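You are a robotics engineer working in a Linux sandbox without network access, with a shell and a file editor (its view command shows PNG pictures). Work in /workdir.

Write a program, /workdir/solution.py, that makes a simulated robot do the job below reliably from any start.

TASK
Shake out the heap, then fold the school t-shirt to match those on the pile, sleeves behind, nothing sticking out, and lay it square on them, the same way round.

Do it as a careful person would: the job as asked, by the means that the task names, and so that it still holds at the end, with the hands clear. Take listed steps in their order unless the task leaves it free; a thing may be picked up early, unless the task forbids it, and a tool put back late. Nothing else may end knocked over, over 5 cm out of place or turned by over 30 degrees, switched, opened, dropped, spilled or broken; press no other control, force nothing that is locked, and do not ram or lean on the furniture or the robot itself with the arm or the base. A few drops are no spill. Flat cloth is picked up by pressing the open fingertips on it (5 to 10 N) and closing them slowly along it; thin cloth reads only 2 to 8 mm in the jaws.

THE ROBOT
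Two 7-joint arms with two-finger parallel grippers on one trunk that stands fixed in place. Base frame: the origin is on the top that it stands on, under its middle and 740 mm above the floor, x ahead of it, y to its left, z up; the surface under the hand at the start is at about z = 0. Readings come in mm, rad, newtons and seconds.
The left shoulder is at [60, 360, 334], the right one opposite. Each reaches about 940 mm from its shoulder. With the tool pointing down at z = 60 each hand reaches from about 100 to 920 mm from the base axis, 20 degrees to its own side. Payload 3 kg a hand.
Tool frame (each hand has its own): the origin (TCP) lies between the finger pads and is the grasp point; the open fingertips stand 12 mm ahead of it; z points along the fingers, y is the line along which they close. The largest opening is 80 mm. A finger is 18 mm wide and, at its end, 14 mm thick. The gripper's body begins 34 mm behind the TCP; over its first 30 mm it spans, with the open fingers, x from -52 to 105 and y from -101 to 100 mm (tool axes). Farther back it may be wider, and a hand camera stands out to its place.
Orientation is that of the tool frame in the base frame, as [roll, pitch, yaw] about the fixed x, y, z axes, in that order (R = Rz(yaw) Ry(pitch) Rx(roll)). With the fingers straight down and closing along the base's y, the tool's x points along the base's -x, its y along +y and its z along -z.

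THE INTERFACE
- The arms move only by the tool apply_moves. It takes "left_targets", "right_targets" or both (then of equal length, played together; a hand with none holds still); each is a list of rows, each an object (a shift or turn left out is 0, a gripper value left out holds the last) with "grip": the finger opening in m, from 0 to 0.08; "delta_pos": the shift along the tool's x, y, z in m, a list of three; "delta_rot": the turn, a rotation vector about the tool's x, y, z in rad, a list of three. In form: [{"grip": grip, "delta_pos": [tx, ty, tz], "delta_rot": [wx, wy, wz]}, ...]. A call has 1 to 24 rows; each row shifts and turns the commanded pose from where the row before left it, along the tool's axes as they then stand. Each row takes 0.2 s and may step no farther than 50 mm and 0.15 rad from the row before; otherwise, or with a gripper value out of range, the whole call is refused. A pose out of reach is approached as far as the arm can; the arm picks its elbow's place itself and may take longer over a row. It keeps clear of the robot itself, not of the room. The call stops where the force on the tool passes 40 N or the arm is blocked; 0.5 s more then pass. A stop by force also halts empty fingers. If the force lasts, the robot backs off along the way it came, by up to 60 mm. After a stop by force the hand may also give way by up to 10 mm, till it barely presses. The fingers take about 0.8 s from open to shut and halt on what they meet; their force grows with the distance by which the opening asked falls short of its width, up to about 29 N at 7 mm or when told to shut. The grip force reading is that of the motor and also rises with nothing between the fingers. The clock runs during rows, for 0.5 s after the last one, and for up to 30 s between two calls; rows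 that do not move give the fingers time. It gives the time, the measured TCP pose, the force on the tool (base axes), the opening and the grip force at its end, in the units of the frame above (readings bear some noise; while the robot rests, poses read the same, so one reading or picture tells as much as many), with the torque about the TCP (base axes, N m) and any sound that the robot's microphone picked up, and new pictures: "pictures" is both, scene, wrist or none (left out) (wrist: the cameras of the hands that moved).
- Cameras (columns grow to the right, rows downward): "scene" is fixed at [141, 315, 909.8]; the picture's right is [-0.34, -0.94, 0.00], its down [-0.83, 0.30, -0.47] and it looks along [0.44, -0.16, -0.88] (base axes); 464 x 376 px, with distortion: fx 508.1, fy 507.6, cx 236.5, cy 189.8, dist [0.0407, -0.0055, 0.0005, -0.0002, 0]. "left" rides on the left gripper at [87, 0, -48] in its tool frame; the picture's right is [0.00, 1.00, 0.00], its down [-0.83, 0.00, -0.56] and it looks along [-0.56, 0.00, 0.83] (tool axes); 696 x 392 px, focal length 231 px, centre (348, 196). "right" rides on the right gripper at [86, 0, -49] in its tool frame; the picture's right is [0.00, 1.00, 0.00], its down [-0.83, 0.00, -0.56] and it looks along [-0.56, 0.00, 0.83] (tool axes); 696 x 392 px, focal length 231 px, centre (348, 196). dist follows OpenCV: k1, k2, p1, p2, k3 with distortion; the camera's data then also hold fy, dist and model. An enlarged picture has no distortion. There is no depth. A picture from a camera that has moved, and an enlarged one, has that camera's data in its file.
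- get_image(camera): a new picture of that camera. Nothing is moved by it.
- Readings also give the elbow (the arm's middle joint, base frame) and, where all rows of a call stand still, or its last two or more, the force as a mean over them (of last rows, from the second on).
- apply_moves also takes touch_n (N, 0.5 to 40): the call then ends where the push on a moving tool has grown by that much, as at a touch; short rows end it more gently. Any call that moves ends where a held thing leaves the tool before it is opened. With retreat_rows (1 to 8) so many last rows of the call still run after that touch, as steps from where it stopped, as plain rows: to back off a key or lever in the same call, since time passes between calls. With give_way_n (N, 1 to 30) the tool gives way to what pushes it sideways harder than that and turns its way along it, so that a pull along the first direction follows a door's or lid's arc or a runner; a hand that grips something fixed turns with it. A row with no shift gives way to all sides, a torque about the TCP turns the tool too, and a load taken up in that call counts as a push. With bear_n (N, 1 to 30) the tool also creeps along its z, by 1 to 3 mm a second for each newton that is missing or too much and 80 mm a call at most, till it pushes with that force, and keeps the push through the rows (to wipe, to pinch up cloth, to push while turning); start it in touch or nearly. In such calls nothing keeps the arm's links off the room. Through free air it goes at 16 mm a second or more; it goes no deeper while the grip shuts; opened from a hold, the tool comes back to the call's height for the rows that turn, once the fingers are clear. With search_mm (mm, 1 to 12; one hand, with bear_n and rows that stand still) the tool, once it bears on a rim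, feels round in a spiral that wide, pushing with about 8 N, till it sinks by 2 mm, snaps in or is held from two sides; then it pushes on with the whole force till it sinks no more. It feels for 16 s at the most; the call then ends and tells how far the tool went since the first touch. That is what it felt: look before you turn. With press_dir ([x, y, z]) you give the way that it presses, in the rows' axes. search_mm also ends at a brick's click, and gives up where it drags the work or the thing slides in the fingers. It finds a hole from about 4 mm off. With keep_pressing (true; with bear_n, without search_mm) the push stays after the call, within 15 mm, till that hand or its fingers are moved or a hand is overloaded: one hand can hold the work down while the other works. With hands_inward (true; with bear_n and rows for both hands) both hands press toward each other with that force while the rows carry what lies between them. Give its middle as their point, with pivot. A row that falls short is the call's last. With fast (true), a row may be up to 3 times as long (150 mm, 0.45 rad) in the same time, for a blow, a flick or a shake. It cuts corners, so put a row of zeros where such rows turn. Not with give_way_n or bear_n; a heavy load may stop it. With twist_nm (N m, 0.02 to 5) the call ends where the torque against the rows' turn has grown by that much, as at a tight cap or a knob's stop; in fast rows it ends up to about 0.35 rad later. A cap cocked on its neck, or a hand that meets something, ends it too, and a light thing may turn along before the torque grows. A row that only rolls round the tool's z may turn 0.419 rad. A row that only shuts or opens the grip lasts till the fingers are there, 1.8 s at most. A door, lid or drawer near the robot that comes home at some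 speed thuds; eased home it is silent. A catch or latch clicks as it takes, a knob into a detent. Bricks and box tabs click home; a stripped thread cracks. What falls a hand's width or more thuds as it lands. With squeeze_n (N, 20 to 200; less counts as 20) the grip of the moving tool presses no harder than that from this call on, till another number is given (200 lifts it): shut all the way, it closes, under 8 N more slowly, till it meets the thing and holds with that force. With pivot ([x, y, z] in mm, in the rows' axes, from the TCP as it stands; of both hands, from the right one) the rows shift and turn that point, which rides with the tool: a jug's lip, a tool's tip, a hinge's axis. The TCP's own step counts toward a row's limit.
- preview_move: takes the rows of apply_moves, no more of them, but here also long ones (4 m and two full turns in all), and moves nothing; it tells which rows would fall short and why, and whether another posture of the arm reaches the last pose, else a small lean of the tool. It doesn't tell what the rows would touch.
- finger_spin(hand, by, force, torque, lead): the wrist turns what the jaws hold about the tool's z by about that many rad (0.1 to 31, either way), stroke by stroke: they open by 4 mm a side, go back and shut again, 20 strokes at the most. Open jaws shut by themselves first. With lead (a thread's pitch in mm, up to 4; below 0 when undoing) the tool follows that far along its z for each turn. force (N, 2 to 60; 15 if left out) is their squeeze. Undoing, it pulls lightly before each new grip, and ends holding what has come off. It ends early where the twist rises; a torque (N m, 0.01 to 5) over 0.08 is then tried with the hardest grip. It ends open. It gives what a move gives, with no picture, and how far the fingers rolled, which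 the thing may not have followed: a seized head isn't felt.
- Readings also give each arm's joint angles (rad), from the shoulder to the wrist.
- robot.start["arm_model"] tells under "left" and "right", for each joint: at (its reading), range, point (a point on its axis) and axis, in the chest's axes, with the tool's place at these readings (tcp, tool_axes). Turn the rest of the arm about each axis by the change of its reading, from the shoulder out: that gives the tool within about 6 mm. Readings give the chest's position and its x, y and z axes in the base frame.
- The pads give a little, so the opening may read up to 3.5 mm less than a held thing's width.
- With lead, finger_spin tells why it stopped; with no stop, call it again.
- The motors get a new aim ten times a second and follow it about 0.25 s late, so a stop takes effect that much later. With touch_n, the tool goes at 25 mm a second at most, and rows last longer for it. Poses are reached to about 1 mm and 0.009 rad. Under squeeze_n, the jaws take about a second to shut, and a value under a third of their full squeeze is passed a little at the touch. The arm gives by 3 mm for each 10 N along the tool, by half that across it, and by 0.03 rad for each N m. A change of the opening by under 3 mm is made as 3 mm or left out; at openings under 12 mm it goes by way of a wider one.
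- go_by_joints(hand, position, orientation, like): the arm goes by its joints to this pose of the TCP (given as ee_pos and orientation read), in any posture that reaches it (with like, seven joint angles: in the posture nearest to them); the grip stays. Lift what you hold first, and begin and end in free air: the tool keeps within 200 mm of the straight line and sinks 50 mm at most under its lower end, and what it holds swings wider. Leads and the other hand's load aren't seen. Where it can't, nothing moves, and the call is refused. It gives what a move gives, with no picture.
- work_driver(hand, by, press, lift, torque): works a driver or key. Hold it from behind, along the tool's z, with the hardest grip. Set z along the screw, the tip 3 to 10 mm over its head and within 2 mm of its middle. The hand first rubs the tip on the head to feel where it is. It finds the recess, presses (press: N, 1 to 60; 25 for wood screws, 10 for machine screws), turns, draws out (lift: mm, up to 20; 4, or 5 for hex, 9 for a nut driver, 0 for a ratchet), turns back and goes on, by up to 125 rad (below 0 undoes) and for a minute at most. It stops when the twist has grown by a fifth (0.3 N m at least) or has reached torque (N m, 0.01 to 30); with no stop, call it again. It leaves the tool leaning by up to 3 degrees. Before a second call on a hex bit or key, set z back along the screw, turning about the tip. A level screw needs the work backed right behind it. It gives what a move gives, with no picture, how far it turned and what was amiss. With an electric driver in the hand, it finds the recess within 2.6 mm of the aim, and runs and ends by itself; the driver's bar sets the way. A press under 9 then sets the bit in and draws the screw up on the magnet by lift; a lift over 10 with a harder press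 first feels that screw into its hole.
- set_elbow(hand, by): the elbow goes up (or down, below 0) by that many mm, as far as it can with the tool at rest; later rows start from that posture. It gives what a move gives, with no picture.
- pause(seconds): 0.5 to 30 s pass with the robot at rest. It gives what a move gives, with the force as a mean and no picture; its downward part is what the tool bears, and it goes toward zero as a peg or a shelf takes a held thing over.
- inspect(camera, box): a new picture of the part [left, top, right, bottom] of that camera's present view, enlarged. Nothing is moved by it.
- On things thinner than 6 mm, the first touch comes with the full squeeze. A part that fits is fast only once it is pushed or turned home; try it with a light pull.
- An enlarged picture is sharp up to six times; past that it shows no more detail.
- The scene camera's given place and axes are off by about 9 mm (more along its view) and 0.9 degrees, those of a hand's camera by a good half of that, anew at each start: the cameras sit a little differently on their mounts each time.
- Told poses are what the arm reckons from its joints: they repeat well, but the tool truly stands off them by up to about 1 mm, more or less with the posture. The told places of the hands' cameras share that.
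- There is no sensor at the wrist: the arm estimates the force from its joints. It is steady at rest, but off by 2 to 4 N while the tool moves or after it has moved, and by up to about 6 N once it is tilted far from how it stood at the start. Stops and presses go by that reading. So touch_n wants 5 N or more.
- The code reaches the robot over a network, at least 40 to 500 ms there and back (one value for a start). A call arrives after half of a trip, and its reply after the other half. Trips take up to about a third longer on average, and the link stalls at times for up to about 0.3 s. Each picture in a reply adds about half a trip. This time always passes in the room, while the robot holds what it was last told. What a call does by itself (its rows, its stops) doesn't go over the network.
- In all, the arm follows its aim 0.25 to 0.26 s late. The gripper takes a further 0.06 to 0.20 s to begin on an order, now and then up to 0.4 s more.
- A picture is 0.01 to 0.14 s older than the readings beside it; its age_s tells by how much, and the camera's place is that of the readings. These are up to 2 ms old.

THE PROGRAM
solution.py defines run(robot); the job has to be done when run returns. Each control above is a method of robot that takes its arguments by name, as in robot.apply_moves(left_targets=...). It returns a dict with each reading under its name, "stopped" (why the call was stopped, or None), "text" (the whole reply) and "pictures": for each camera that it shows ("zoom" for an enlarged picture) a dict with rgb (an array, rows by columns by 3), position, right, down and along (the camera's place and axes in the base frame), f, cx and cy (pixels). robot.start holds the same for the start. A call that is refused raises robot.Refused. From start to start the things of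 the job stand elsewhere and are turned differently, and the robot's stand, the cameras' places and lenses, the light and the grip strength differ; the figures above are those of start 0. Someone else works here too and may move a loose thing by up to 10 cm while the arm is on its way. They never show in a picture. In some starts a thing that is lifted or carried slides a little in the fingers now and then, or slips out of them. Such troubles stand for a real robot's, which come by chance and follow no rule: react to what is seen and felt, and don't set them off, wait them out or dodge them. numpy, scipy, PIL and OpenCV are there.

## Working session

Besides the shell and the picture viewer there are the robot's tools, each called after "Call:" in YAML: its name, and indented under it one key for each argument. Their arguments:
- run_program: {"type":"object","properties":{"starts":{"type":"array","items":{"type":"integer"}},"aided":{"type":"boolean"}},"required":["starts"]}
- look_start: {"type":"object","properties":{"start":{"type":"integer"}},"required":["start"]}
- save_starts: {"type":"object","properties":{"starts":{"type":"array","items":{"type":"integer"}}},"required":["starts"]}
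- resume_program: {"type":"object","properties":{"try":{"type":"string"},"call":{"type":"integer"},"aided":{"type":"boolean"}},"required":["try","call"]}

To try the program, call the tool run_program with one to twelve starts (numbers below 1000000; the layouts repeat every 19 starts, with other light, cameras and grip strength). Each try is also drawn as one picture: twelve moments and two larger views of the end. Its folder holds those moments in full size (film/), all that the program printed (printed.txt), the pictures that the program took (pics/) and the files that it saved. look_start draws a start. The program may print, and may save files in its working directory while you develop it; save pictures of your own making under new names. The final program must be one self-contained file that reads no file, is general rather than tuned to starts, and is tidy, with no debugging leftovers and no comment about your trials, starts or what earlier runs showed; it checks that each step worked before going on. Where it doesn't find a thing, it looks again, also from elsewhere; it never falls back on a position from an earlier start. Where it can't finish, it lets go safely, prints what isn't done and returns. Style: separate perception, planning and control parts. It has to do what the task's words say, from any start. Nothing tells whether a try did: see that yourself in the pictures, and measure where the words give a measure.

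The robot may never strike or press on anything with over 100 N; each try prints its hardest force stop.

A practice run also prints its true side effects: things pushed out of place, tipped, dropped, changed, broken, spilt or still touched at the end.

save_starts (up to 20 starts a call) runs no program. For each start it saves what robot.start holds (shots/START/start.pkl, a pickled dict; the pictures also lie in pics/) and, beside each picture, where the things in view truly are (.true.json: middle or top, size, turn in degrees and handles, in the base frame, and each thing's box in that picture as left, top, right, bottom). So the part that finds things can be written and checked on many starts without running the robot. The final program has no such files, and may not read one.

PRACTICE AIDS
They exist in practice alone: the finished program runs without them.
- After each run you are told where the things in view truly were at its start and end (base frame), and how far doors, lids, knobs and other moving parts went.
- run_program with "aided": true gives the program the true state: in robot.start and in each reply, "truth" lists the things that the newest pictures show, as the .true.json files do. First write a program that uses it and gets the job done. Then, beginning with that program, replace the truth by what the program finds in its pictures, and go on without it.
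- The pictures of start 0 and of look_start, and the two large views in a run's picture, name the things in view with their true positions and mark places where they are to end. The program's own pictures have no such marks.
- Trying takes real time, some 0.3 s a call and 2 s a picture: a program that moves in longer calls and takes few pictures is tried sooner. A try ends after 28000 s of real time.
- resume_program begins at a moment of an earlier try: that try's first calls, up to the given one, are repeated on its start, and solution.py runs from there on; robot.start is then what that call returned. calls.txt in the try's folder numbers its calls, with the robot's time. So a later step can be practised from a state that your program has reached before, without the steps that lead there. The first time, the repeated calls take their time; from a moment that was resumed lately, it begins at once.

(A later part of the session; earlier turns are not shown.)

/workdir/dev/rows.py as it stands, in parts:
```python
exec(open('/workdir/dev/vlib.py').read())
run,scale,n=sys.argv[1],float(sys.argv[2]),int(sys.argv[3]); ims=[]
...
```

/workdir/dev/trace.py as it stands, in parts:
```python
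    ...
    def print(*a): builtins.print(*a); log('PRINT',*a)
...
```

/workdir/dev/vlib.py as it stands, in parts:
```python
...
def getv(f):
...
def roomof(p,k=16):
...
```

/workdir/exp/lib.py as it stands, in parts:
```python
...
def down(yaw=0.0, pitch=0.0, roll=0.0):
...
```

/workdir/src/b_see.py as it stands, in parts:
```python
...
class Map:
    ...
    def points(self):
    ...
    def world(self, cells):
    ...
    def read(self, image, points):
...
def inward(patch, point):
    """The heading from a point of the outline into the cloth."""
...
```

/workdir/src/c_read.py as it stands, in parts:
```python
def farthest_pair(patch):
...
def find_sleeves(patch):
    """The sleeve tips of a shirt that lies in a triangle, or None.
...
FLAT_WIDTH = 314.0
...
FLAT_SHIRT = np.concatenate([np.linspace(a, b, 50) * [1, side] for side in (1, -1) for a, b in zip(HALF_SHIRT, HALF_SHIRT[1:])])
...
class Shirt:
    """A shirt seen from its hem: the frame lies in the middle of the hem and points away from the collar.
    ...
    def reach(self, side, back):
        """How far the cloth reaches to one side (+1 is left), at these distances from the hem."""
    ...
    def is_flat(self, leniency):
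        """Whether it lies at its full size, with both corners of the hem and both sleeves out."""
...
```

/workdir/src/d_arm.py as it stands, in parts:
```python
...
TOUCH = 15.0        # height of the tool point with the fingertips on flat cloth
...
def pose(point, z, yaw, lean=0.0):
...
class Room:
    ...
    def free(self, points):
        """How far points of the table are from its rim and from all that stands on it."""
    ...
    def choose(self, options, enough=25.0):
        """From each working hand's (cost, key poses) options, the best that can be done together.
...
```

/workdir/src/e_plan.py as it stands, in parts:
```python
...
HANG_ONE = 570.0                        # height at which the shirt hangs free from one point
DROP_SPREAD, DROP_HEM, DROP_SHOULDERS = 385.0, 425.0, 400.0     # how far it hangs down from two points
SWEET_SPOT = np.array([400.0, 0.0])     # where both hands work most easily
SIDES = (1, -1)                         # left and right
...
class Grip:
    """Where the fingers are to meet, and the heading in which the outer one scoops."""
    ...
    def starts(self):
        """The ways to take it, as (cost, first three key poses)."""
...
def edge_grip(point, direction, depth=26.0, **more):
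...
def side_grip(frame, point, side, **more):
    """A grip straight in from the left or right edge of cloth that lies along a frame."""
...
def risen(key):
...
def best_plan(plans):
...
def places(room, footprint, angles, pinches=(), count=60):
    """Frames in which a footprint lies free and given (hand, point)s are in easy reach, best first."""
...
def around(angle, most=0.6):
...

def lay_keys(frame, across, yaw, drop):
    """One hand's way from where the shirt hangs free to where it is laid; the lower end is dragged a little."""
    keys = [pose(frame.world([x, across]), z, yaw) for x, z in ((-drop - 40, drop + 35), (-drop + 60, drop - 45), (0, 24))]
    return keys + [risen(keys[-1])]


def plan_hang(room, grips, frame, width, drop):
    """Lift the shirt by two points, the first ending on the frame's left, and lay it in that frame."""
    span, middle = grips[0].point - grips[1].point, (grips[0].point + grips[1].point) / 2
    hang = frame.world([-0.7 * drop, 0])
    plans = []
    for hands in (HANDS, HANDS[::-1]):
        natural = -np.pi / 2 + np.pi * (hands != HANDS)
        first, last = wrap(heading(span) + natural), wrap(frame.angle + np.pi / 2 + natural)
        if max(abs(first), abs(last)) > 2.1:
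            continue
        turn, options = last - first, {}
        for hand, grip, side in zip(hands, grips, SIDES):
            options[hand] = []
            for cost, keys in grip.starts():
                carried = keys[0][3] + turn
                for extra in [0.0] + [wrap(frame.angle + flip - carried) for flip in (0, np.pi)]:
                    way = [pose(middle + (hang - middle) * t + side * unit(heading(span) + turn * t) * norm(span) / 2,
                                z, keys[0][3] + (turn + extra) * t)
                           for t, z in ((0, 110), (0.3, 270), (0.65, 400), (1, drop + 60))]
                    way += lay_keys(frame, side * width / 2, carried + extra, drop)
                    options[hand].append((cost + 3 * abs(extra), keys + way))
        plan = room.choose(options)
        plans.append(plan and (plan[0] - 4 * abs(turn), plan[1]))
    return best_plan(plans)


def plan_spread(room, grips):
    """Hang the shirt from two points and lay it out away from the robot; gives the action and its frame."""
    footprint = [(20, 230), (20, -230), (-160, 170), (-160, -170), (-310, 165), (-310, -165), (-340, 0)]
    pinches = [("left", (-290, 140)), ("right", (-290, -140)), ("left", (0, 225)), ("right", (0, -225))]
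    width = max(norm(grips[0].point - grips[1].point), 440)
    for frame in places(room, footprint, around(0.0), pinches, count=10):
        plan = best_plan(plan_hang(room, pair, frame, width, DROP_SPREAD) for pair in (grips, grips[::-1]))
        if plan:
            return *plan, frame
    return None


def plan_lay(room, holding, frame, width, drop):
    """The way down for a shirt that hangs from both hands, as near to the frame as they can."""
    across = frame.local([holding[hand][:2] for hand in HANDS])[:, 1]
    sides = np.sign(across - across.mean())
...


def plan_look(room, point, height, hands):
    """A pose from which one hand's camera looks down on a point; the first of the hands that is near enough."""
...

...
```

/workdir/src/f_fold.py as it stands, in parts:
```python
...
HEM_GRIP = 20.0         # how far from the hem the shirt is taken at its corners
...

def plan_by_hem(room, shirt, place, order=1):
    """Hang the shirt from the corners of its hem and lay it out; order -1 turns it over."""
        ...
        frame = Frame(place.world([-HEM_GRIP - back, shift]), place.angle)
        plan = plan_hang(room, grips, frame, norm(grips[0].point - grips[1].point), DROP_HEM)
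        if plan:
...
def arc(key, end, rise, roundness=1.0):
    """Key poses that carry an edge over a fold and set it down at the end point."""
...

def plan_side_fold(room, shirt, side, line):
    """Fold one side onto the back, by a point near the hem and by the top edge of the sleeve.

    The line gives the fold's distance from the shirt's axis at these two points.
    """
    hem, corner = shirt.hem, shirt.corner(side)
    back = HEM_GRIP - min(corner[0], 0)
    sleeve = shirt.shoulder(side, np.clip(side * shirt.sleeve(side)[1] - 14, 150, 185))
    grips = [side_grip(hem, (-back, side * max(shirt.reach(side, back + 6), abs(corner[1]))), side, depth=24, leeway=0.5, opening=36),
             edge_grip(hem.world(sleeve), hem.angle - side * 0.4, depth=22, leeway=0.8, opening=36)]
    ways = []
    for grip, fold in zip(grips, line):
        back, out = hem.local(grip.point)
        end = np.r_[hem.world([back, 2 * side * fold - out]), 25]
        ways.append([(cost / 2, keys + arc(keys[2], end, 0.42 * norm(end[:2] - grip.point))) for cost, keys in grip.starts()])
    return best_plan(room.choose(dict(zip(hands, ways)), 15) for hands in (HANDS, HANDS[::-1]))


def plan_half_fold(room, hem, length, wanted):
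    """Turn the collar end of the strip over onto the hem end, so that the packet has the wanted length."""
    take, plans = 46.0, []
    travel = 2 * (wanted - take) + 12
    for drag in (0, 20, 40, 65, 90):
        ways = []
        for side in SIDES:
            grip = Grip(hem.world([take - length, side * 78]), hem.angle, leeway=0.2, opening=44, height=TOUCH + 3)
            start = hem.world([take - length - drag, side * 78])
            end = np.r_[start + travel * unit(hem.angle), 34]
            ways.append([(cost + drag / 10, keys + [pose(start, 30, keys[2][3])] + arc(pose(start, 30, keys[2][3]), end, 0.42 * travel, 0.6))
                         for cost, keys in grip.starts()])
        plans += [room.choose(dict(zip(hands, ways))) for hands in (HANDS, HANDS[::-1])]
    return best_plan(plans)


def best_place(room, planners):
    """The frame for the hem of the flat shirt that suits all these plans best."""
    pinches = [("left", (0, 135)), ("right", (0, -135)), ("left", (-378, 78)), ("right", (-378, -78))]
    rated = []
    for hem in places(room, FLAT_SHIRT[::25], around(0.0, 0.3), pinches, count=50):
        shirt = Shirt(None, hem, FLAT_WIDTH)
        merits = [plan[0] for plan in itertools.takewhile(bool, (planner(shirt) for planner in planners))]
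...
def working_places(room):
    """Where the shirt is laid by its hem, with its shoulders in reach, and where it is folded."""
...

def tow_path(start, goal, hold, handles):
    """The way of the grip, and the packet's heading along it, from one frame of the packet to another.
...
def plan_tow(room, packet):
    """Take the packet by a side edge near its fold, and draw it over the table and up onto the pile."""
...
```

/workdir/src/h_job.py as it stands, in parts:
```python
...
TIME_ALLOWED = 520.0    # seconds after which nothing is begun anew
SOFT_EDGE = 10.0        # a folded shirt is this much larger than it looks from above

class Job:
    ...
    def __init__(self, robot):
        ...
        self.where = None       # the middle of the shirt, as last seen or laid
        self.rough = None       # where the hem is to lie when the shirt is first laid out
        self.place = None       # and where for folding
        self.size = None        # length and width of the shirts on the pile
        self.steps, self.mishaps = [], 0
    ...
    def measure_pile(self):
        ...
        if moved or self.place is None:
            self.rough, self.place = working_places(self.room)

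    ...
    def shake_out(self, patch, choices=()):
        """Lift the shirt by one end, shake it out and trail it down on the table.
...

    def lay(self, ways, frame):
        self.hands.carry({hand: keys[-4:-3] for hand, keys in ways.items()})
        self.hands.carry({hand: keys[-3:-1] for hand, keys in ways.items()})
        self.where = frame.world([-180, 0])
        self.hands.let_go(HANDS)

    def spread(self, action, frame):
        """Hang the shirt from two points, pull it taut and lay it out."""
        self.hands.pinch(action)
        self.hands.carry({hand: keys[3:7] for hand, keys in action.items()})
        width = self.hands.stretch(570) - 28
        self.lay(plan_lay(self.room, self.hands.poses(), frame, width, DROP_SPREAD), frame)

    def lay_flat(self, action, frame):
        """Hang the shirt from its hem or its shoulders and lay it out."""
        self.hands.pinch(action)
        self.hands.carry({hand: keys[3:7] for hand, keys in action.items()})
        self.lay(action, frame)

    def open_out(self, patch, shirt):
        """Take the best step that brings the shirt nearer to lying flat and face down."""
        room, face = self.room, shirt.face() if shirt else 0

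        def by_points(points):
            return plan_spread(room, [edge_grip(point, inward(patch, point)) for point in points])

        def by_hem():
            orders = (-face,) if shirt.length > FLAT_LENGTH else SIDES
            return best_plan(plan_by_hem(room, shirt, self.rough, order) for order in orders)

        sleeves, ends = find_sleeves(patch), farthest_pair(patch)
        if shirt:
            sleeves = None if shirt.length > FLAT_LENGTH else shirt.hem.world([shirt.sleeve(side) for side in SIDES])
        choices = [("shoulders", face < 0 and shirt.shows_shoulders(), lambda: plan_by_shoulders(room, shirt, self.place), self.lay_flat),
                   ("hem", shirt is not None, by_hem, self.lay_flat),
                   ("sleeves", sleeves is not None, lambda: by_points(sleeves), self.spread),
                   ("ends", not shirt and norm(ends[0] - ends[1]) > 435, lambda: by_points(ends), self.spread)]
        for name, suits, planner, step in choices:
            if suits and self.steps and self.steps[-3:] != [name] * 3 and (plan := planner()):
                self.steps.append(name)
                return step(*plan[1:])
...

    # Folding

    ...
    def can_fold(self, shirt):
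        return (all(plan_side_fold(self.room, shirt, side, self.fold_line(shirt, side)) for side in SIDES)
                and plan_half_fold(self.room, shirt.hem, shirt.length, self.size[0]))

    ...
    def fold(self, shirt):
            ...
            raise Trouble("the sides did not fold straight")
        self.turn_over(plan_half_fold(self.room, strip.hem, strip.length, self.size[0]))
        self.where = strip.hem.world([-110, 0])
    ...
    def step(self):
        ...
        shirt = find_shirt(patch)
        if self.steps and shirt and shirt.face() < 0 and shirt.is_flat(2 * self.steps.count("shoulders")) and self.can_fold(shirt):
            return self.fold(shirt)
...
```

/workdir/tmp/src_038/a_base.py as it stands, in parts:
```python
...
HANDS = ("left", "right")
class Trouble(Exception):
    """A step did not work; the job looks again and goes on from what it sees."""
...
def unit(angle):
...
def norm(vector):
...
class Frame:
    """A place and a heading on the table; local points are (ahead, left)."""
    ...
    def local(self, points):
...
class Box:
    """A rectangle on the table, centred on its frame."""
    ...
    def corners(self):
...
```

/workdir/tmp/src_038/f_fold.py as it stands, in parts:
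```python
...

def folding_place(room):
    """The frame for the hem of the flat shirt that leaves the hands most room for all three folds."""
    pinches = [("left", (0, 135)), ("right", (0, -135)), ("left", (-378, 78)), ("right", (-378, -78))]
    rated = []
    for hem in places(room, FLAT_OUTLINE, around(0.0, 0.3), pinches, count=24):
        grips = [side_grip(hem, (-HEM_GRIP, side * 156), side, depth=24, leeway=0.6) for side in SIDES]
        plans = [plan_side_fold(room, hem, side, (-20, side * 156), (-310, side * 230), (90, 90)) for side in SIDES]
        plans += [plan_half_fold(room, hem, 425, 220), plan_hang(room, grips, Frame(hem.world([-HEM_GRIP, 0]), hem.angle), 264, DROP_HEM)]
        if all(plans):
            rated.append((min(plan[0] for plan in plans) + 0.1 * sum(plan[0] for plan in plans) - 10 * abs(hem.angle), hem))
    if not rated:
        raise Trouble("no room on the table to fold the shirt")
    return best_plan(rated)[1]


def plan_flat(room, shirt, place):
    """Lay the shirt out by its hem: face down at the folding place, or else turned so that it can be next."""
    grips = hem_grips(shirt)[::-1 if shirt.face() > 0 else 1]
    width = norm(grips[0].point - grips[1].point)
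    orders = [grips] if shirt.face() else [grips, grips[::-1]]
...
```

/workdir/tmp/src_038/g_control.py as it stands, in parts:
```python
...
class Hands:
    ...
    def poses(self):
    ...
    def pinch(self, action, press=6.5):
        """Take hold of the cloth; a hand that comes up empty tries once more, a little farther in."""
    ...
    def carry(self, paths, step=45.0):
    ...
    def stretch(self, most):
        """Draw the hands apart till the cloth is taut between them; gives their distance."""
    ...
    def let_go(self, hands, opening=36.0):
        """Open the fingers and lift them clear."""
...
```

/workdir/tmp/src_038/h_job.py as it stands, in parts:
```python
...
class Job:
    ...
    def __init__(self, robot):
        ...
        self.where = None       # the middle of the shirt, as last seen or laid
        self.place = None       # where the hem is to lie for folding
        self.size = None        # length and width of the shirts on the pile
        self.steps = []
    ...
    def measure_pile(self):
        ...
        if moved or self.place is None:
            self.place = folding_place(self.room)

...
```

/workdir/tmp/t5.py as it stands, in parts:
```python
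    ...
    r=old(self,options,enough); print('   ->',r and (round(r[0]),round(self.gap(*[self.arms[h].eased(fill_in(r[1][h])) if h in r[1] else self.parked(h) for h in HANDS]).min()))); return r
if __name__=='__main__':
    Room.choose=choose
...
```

View /workdir/tmp/m.png

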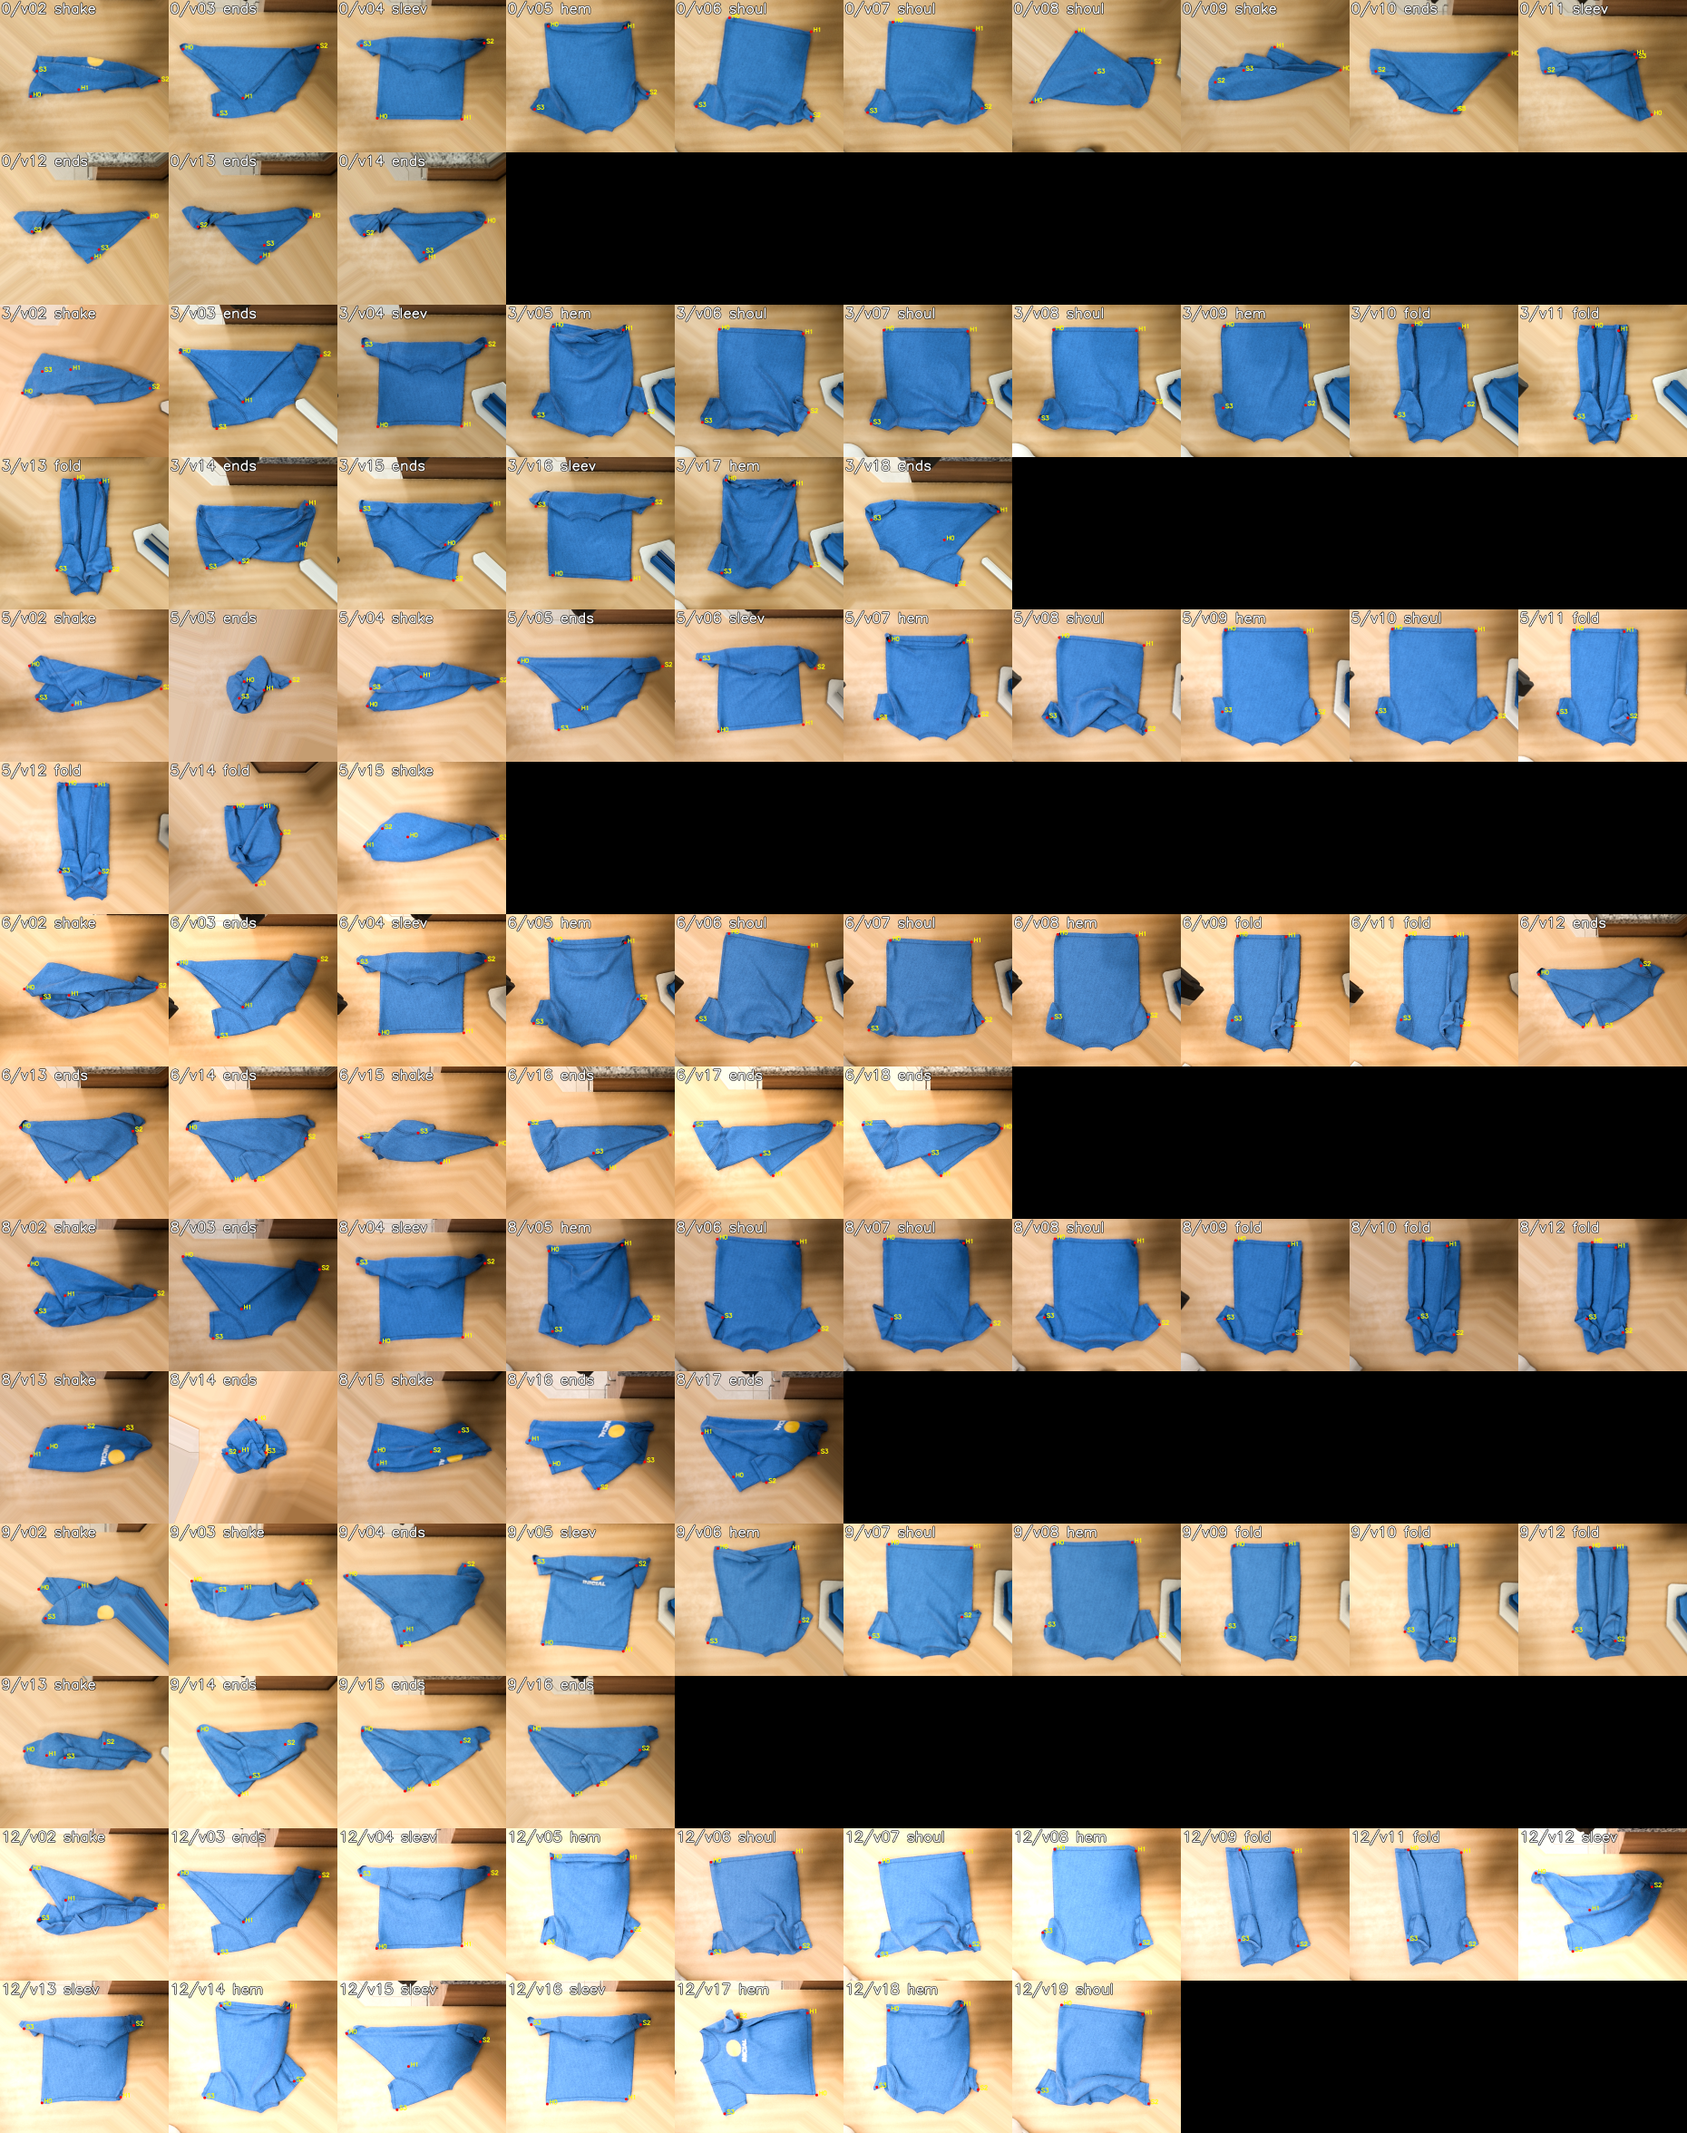

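```bash
cd /workdir; rm -rf tmp/src_039; cp -r src tmp/src_039; python3 - <<'E'
import re
def sub(f,a,b,n=1):
    s=open(f).read(); assert s.count(a)>=1,(f,a); open(f,'w').write(s.replace(a,b) if n==0 else s.replace(a,b,n))
def cut(f,a,b,new):
    s=open(f).read(); i=s.index(a); j=s.index(b,i) if b else len(s); open(f,'w').write(s[:i]+new+s[j:])
f='src/e_plan.py'
sub(f,"DROP_SPREAD, DROP_HEM, DROP_SHOULDERS = 385.0, 425.0, 400.0     # how far it hangs down from two points",
"DROP_ENDS, DROP_SLEEVES, DROP_HEM, DROP_SHOULDERS = 385.0, 315.0, 425.0, 400.0     # how far it hangs down from two points")
sub(f,"def plan_hang(room, grips, frame, width, drop):","def plan_hang(room, grips, frame, width, drop, dip=False):")
sub(f,"    hang = frame.world([-0.7 * drop, 0])\n","    hang = frame.world([(-0.33 if dip else -0.7) * drop, 0])\n")
sub(f,"""                    way += lay_keys(frame, side""","""                    if dip:
                        way += [pose(frame.world([x, side * width / 2]), z, carried + extra)
                                for x, z in ((-0.33 * drop - 20, drop - 10), (-0.33 * drop - 230, drop - 215))]
                    way += lay_keys(frame, side""")
cut(f,"def plan_spread","def plan_lay",'''def plan_spread(room, pairs, angle, drop):
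    """Hang the shirt from one of these pairs of grips and lay it out along a heading; gives the action and its frame."""
    footprint = [(x, side * y) for x, y in ((20, 235), (-150, 170), (-0.9 * drop, 165)) for side in SIDES]
    pinches = [(hand, (x, side * np.cos(angle) * y)) for x, y in ((-275, 140), (0, 225)) for hand, side in zip(HANDS, SIDES)]
    width = max(norm(pairs[0][0].point - pairs[0][1].point), 440)
    for narrower in (0, 110):
        for frame in places(room, footprint, around(angle), pinches, count=10):
            plan = best_plan(plan_hang(room, pair, frame, width - narrower, drop) for pair in pairs)
            if plan:
                return *plan, frame, drop
    return None


''')
f='src/f_fold.py'
sub(f,"def plan_by_hem(room, shirt, place, order=1):","def plan_by_hem(room, shirt, place, order=1, dip=False):")
sub(f,"norm(grips[0].point - grips[1].point), DROP_HEM)","norm(grips[0].point - grips[1].point), DROP_HEM, dip)")
cut(f,"def plan_side_fold","def best_place",'''def plan_side_fold(room, shirt, side, line):
    """Fold one side onto the back, by a point near the hem and by the sleeve.

    The line gives the fold's distance from the shirt's axis at these two points.
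    """
    hem, corner, sleeve = shirt.hem, shirt.corner(side), shirt.sleeve(side)
    back = HEM_GRIP - min(corner[0], 0)
    sleeve = [sleeve[0] + 8, side * shirt.reach(side, -sleeve[0] - 8)]
    choices = [[(0.0, side_grip(hem, (-back, side * max(shirt.reach(side, back + 6), abs(corner[1]))), side, depth=24, leeway=0.5, opening=36))],
               [(0.2 * (depth - 26), side_grip(hem, sleeve, side, depth=depth, leeway=1.0, opening=40))
                for depth in np.arange(26, max(abs(sleeve[1]) - 170, 27), 18)]]
    ways = [[], []]
    for way, grips, fold in zip(ways, choices, line):
        for extra, grip in grips:
            back, out = hem.local(grip.point)
            end = np.r_[hem.world([back, 2 * side * fold - out]), 25]
            way += [(cost / 2 + extra, keys + arc(keys[2], end, 0.42 * norm(end[:2] - grip.point))) for cost, keys in grip.starts()]
    return best_plan(room.choose(dict(zip(hands, ways)), 15) for hands in (HANDS, HANDS[::-1]))


def plan_half_fold(room, strip, wanted):
    """Turn the collar end of the strip over onto the hem end, so that the packet has the wanted length."""
    hem, take, plans = strip.hem, 46.0, []
    edges = [side * strip.reach(side, strip.length - take) for side in SIDES]
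    middle, half = np.clip(np.mean(edges), -12, 12), np.clip((edges[0] - edges[1]) / 2 - 15, 62, 78)
    travel = 2 * (wanted - take) + 12
    for drag, wider in itertools.product((0, 20, 40, 65, 90), (0, 5, 10)):
        ways = []
        for side in SIDES:
            point = np.array([take - strip.length, middle + side * (half + wider)])
            grip = Grip(hem.world(point), hem.angle, leeway=0.2, opening=44, height=TOUCH + 3)
            start = hem.world(point - [drag, 0])
            end = np.r_[start + travel * unit(hem.angle), 34]
            ways.append([(cost + drag / 10 + wider, np.add(keys + [pose(start, 30, keys[2][3])] + arc(pose(start, 30, keys[2][3]), end, 0.42 * travel, 0.6), [0, 0, 0, 0, lean]))
                         for cost, keys in grip.starts() for lean in (0, -0.05, -0.1)])
        plans += [room.choose(dict(zip(hands, ways)), 10) for hands in (HANDS, HANDS[::-1])]
        if sum(map(bool, plans)) > 2:
            break
    return best_plan(plans)


''')
cut(f,"def best_place","def tow_path",'''def folding_place(room):
    """The frame for the hem of the flat shirt that leaves the hands most room for all folds."""
    planners = [lambda shirt: plan_side_fold(room, shirt, -1, (90, 90)), lambda shirt: plan_side_fold(room, shirt, 1, (90, 90)),
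                lambda shirt: plan_half_fold(room, shirt, 220), lambda shirt: plan_by_hem(room, shirt, shirt.hem)]
    pinches = [("left", (0, 135)), ("right", (0, -135)), ("left", (-378, 78)), ("right", (-378, -78))]
    rated = []
    for hem in places(room, FLAT_SHIRT[::25], around(0.0, 0.3), pinches, count=50):
        shirt = Shirt(None, hem, FLAT_WIDTH)
        merits = [plan[0] for plan in itertools.takewhile(bool, (planner(shirt) for planner in planners))]
        if len(merits) == len(planners):
            rated.append((min(merits) + 0.1 * sum(merits) - 10 * abs(hem.angle) + min(room.free(hem.world(FLAT_SHIRT)).min(), 20) / 2, hem))
        if len(rated) == 10:
            break
    if not rated:
        raise Trouble("no room on the table to lay the shirt out")
    return best_plan(rated)[1]


''')
E
cat > tmp/t4.py <<'E'
exec(open('/workdir/dev/vlib.py').read())
import re,sys
def getroom(k):
    return roomof(getv(f'/workdir/runs/039_start{k}/v01.pkl'),k)
if __name__=='__main__':
  for k in map(int,sys.argv[1:]) if sys.argv[1:] else (0,2,3,4,5,6,7,8,9,10,12,13):
    room=getroom(k); t=time.time()
    try: P=folding_place(room)
    except Trouble as e: print(k,e); continue
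    out=f"{k} rim {room.table.corners()[:,0].max():.0f} place {P.origin} {P.angle:.2f} free {room.free(P.world(FLAT_SHIRT)).min():.0f} t{time.time()-t:.1f}"
    S=Shirt(None,P,314)
    sf=[plan_side_fold(room,S,s,(90,90)) for s in SIDES]; hf=plan_half_fold(room,S,220); dp=plan_by_hem(room,S,P,1,True)
    out+=f" folds {[x and round(x[0]) for x in sf+[hf,dp]]} half {hf[1]['left'][3][:2]}->{hf[1]['left'][-2][:2]}"
    end=(hf[1]['left'][-2][:2]+hf[1]['right'][-2][:2])/2
    tw=plan_tow(room,Box(Frame(end+unit(P.angle)*(55-110),P.angle),np.array([220,190.])))
    out+=f" tow {tw and (round(tw[0]),list(tw[1]))}"
    for f in sorted(glob.glob(f'/workdir/runs/039_start{k}/v*.pkl')):
        p=getv(f)
        if p.d['steps'][-1:]==['ends'] and (sl:=find_sleeves(p)) is not None:
            g=[edge_grip(q,inward(p,q)) for q in sl]; t=time.time(); pl=plan_spread(room,[g,g[::-1]],np.pi,DROP_SLEEVES)
            out+=f" T {pl and (round(pl[0]),pl[2].origin,round(pl[2].angle,2),pl[1]['left'][-2][:2],pl[1]['right'][-2][:2])} t{time.time()-t:.1f}"; break
    print(out.replace('array','').replace('np.float64',''),flush=True)
E
(python3 tmp/t4.py 0 2 3 4 5 6 > tmp/o1 2>&1 &  python3 tmp/t4.py 7 8 9 10 12 13 > tmp/o2 2>&1; wait); cat tmp/o1 tmp/o2
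```

```text
0 rim 725 place [591.7  -0. ] 0.00 free 118 t4.5 folds [15, 15, 10, 7] half [209.7  78. ]->[569.7  78. ] tow (8, ['right']) T (5, ([337.2,   0. ]), (3.14), ([337.2, 220. ]), ([ 337.2, -220. ])) t0.1
2 rim 663 place [573.8 112.6] 0.15 free 32 t6.7 folds [15, -2, -12, -4] half [144.9 126.7]->[500.9 180.5] tow (1, ['right']) T (-1, ([245.9, 255. ]), (2.69), ([317.7, 403.5]), ([174.1, 106.4])) t0.5
3 rim 670 place [573.8   7.4] -0.15 free 39 t8.0 folds [10, 8, -7, -10] half [188.  144.6]->[544.   90.8] tow (14, ['right']) T (-4, ([260.9, 135. ]), (2.69), ([332.7, 283.5]), ([189.1, -13.6])) t0.5
4 rim 670 place [531.7  45. ] 0.00 free 26 t6.5 folds [15, 5, -19, -4] half [149.7 123. ]->[509.7 123. ] tow (13, ['right']) T (-2, ([256.2, 197.8]), (2.54), ([349.4, 334. ]), ([163.1,  61.6])) t0.6
5 rim 715 place [576.7  -0. ] 0.00 free 44 t4.3 folds [15, 9, 10, 6] half [194.7  78. ]->[554.7  78. ] tow (4, ['left']) T (3, ([337.2,  30. ]), (3.14), ([337.2, 250. ]), ([ 337.2, -190. ])) t0.1
6 rim 713 place [576.7  -0. ] 0.00 free 84 t4.4 folds [15, 10, 10, 6] half [194.7  78. ]->[554.7  78. ] tow (12, ['right']) T (-1, ([337.2,  30. ]), (3.14), ([337.2, 250. ]), ([ 337.2, -190. ])) t0.1
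7 rim 677 place [546.7  45. ] 0.00 free 40 t7.7 folds [15, 8, -6, -10] half [164.7 123. ]->[524.7 123. ] tow (13, ['right']) T (-7, ([260.9, 135. ]), (2.69), ([332.7, 283.5]), ([189.1, -13.6])) t0.5
8 rim 668 place [558.8 -82.6] -0.15 free 68 t9.5 folds [15, 15, 6, 0] half [173.   54.6]->[529.    0.8] tow (14, ['right']) T (-14, ([256.2, 122.8]), (2.54), ([349.4, 259. ]), ([163.1, -13.4])) t0.5
9 rim 725 place [561.7  -0. ] 0.00 free 32 t5.1 folds [15, 8, 7, 7] half [179.7  78. ]->[539.7  78. ] tow (6, ['left']) T (-1, ([352.2,  45. ]), (3.14), ([352.2, 265. ]), ([ 352.2, -175. ])) t0.1
10 rim 720 place [591.7  60. ] 0.00 free 47 t6.5 folds [15, 4, 0, 4] half [209.7 138. ]->[569.7 138. ] tow (9, ['left']) T (-3, ([298.3, 100.7]), (2.84), ([363.3, 310.9]), ([ 233.3, -109.4])) t0.2
12 rim 670 place [561.7  -0. ] 0.00 free 93 t10.0 folds [3, 10, 4, 6] half [179.7  78. ]->[539.7  78. ] tow (7, ['right']) T (-1, ([ 226.2, -122.8]), (3.74), ([102. ,  58.7]), ([ 350.5, -304.4])) t0.1
13 rim 670 place [558.8  67.6] 0.15 free 25 t7.9 folds [15, -3, -4, -4] half [169.5  87.6]->[525.4 141.4] tow (-1, ['right']) T (-8, ([260.9, 135. ]), (2.69), ([332.7, 283.5]), ([189.1, -13.6])) t0.5
```

```bash
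cd /workdir; cat > tmp/ed.py <<'E'
def sub(f,a,b,n=1):
    f='/workdir/src/'+f; s=open(f).read(); assert s.count(a)>=1,(f,a); open(f,'w').write(s.replace(a,b) if n==0 else s.replace(a,b,n))
def cut(f,a,b,new):
    f='/workdir/src/'+f; s=open(f).read(); i=s.index(a); j=s.index(b,i) if b else len(s); open(f,'w').write(s[:i]+new+s[j:])
E
python3 - <<'E'
exec(open('/workdir/tmp/ed.py').read())
f='e_plan.py'
cut(f,"def lay_keys","def plan_hang",'''def lay_keys(frame, across, yaw, drop, inset=0.0):
    """One hand's way from where the shirt hangs free to where it is laid; the lower end is dragged a little."""
    keys = [pose(frame.world([x, across]), z, yaw) for x, z in ((-drop - 20, drop + 35), (-drop + 60, drop - 45), (-130, 145))]
    keys.append(pose(frame.world([0, across - np.sign(across) * inset]), 24, yaw))
    return keys + [risen(keys[-1])]


''')
sub(f,"def plan_hang(room, grips, frame, width, drop, dip=False):","def plan_hang(room, grips, frame, width, drop, dip=False, inset=0.0):")
sub(f,"carried + extra, drop)\n","carried + extra, drop, inset)\n")
cut(f,"def plan_spread","def plan_look",'''def plan_spread(room, pairs, angle, drop):
    """Hang the shirt from one of these pairs of grips and lay it out along a heading; gives the action and its frame."""
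    away = np.cos(angle) > 0
    footprint = [(x, side * y) for x, y in ((20, 235 if away else 185), (-150, 170), (-0.9 * drop, 165)) for side in SIDES]
    pinches = [(hand, (x, side * np.cos(angle) * y)) for x, y in ((-275, 140), (0, 225))[:1 + away] for hand, side in zip(HANDS, SIDES)]
    width = max(norm(pairs[0][0].point - pairs[0][1].point), 440)
    for frame in places(room, footprint, around(angle), pinches, count=14):
        plan = best_plan(plan_hang(room, pair, frame, width, drop, inset=0 if away else 50) for pair in pairs)
        if plan:
            return *plan, frame, drop
    return None


def plan_lay(room, holding, frame, width, drop):
    """The way down for a shirt that hangs from both hands, as near to the frame as they can."""
    across = frame.local([holding[hand][:2] for hand in HANDS])[:, 1]
    sides = np.sign(across - across.mean())
    for back, inset, narrower in sorted(itertools.product((0, 15, 30, 60, 100), (0, 20, 40, 70), (0, 50, 150)), key=lambda c: 2 * c[0] + c[1] + c[2]):
        nearer = Frame(frame.world([-back, 0]), frame.angle)
        plan = room.choose({hand: [(0.0, [holding[hand]] + lay_keys(nearer, side * (width - narrower) / 2, holding[hand][3], drop, inset))]
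                            for hand, side in zip(HANDS, sides)})
        if plan:
            return plan[1]
    raise Trouble("no room to lay the shirt down")


''')
f='h_job.py'
sub(f,"""        self.rough = None       # where the hem is to lie when the shirt is first laid out
        self.place = None       # and where for folding
""","""        self.place = None       # where the hem is to lie for folding
""")
sub(f,"self.rough, self.place = working_places(self.room)","self.place = folding_place(self.room)")
cut(f,"    def lay(self","    # Folding",'''    def lay(self, ways, frame):
        self.hands.carry({hand: keys[-5:-4] for hand, keys in ways.items()})
        self.hands.carry({hand: keys[-4:-1] for hand, keys in ways.items()})
        self.where = frame.world([-180, 0])
        self.hands.let_go(HANDS)

    def spread(self, action, frame, drop):
        """Hang the shirt from two points, pull it taut and lay it out."""
        self.hands.pinch(action)
        self.hands.carry({hand: keys[3:7] for hand, keys in action.items()})
        width = self.hands.stretch(570) - 28
        self.lay(plan_lay(self.room, self.hands.poses(), frame, width, drop), frame)

    def lay_flat(self, action, frame):
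        """Hang the shirt from its hem and lay it out."""
        self.hands.pinch(action)
        self.hands.carry({hand: keys[3:7] for hand, keys in action.items()})
        if len(action["left"]) > 12:
            self.hands.carry({hand: keys[7:9] for hand, keys in action.items()})
        self.lay(action, frame)

    def open_out(self, patch, shirt):
        """Take the best step that brings the shirt nearer to lying flat and face down."""
        room, face = self.room, shirt.face() if shirt else 0

        def by_points(points, orders, angle, drop):
            grips = [edge_grip(point, inward(patch, point)) for point in points]
            return plan_spread(room, [grips[::order] for order in orders], angle, drop)

        def by_hem():
            return (DIP[0] and plan_by_hem(room, shirt, self.place, 1, True)) or plan_by_hem(room, shirt, self.place)

        sleeves, ends = find_sleeves(patch), farthest_pair(patch)
        if shirt:
            sleeves = shirt.hem.world([shirt.sleeve(side) for side in SIDES])
        choices = [("hem", shirt and face <= 0 and self.steps[-1:] != ["hem"], by_hem, self.lay_flat),
                   ("sleeves", sleeves is not None, lambda: by_points(sleeves, (face,) if face else SIDES, np.pi, DROP_SLEEVES), self.spread),
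                   ("ends", not shirt and norm(ends[0] - ends[1]) > 435 and self.steps[-1:] != ["ends"],
                    lambda: by_points(ends, SIDES, 0.0, DROP_ENDS), self.spread)]
        for name, suits, planner, step in choices:
            if suits and self.steps and self.steps[-2:] != [name] * 2 and (plan := planner()):
                self.steps.append(name)
                return step(*plan[1:])
        crosswise = [(shirt.hem.world(shirt.sleeve(side)), -side * face) for side in SIDES] if face else []
        return self.shake_out(patch, crosswise)

''')
sub(f,"SOFT_EDGE = 10.0","DIP = [False]\nSOFT_EDGE = 10.0")
sub(f,"plan_half_fold(self.room, shirt.hem, shirt.length, self.size[0])","plan_half_fold(self.room, shirt, self.size[0])")
sub(f,"plan_half_fold(self.room, strip.hem, strip.length, self.size[0])","plan_half_fold(self.room, strip, self.size[0])")
sub(f,'shirt.is_flat(2 * self.steps.count("shoulders"))','shirt.is_flat(3 * self.steps.count("hem"))')
E
sed -i 's/    try: P=folding_place(room)/    try: P=folding_place(room)/' tmp/t4.py
(python3 tmp/t4.py 0 2 3 4 5 6 > tmp/o1 2>&1 &  python3 tmp/t4.py 7 8 9 10 12 13 > tmp/o2 2>&1; wait); cat tmp/o1 tmp/o2
```

```text
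0 rim 725 place [591.7  -0. ] 0.00 free 118 t4.6 folds [15, 15, 10, 7] half [209.7  78. ]->[569.7  78. ] tow (8, ['right']) T (23, ([262.2,   0. ]), (3.14), ([262.2, 170. ]), ([ 262.2, -170. ])) t0.1
2 rim 663 place [573.8 112.6] 0.15 free 32 t6.7 folds [15, -2, -12, -4] half [144.9 126.7]->[500.9 180.5] tow (1, ['right']) T (9, ([262.2,  45. ]), (3.14), ([262.2, 215. ]), ([ 262.2, -125. ])) t0.1
3 rim 670 place [546.7  45. ] 0.00 free 35 t7.9 folds [15, 5, -6, 2] half [164.7 123. ]->[524.7 123. ] tow (18, ['right']) T (4, ([262.2,  15. ]), (3.14), ([262.2, 185. ]), ([ 262.2, -155. ])) t0.1
4 rim 670 place [561.7  60. ] 0.00 free 30 t6.1 folds [15, 6, -13, -1] half [179.7 138. ]->[539.7 138. ] tow (15, ['left']) T (0, ([262.2,  30. ]), (3.14), ([262.2, 200. ]), ([ 262.2, -140. ])) t0.1
5 rim 715 place [576.7  -0. ] 0.00 free 44 t4.1 folds [15, 9, 10, 7] half [194.7  78. ]->[554.7  78. ] tow (4, ['left']) T (8, ([262.2,   0. ]), (3.14), ([262.2, 170. ]), ([ 262.2, -170. ])) t0.1
6 rim 713 place [576.7  -0. ] 0.00 free 84 t4.0 folds [15, 10, 10, 7] half [194.7  78. ]->[554.7  78. ] tow (12, ['right']) T (19, ([262.2,   0. ]), (3.14), ([262.2, 170. ]), ([ 262.2, -170. ])) t0.1
7 rim 677 place [546.7  45. ] 0.00 free 40 t7.6 folds [15, 8, -6, 2] half [164.7 123. ]->[524.7 123. ] tow (13, ['right']) T (9, ([262.2,  15. ]), (3.14), ([262.2, 185. ]), ([ 262.2, -155. ])) t0.1
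8 rim 668 place [558.8 -82.6] -0.15 free 68 t9.7 folds [15, 15, 6, 3] half [173.   54.6]->[529.    0.8] tow (14, ['right']) T (8, ([262.2,   0. ]), (3.14), ([262.2, 170. ]), ([ 262.2, -170. ])) t0.1
9 rim 725 place [591.7  30. ] 0.00 free 62 t5.2 folds [15, 8, 10, 6] half [209.7 108. ]->[569.7 108. ] tow (9, ['left']) T (15, ([262.2,   0. ]), (3.14), ([262.2, 170. ]), ([ 262.2, -170. ])) t0.1
10 rim 720 place [621.7  60. ] 0.00 free 49 t4.8 folds [10, -2, 4, -1] half [219.7 138. ]->[579.7 138. ] tow (12, ['left']) T (10, ([262.2,  15. ]), (3.14), ([262.2, 185. ]), ([ 262.2, -155. ])) t0.1
12 rim 670 place [561.7  -0. ] 0.00 free 93 t9.4 folds [3, 10, 4, 6] half [179.7  78. ]->[539.7  78. ] tow (7, ['right']) T (13, ([262.2,   0. ]), (3.14), ([262.2, 170. ]), ([ 262.2, -170. ])) t0.1
13 rim 670 place [561.7  45. ] 0.00 free 40 t7.7 folds [15, 8, -2, 4] half [179.7 123. ]->[539.7 123. ] tow (-1, ['right']) T (10, ([262.2,   0. ]), (3.14), ([262.2, 170. ]), ([ 262.2, -170. ])) t0.1
```

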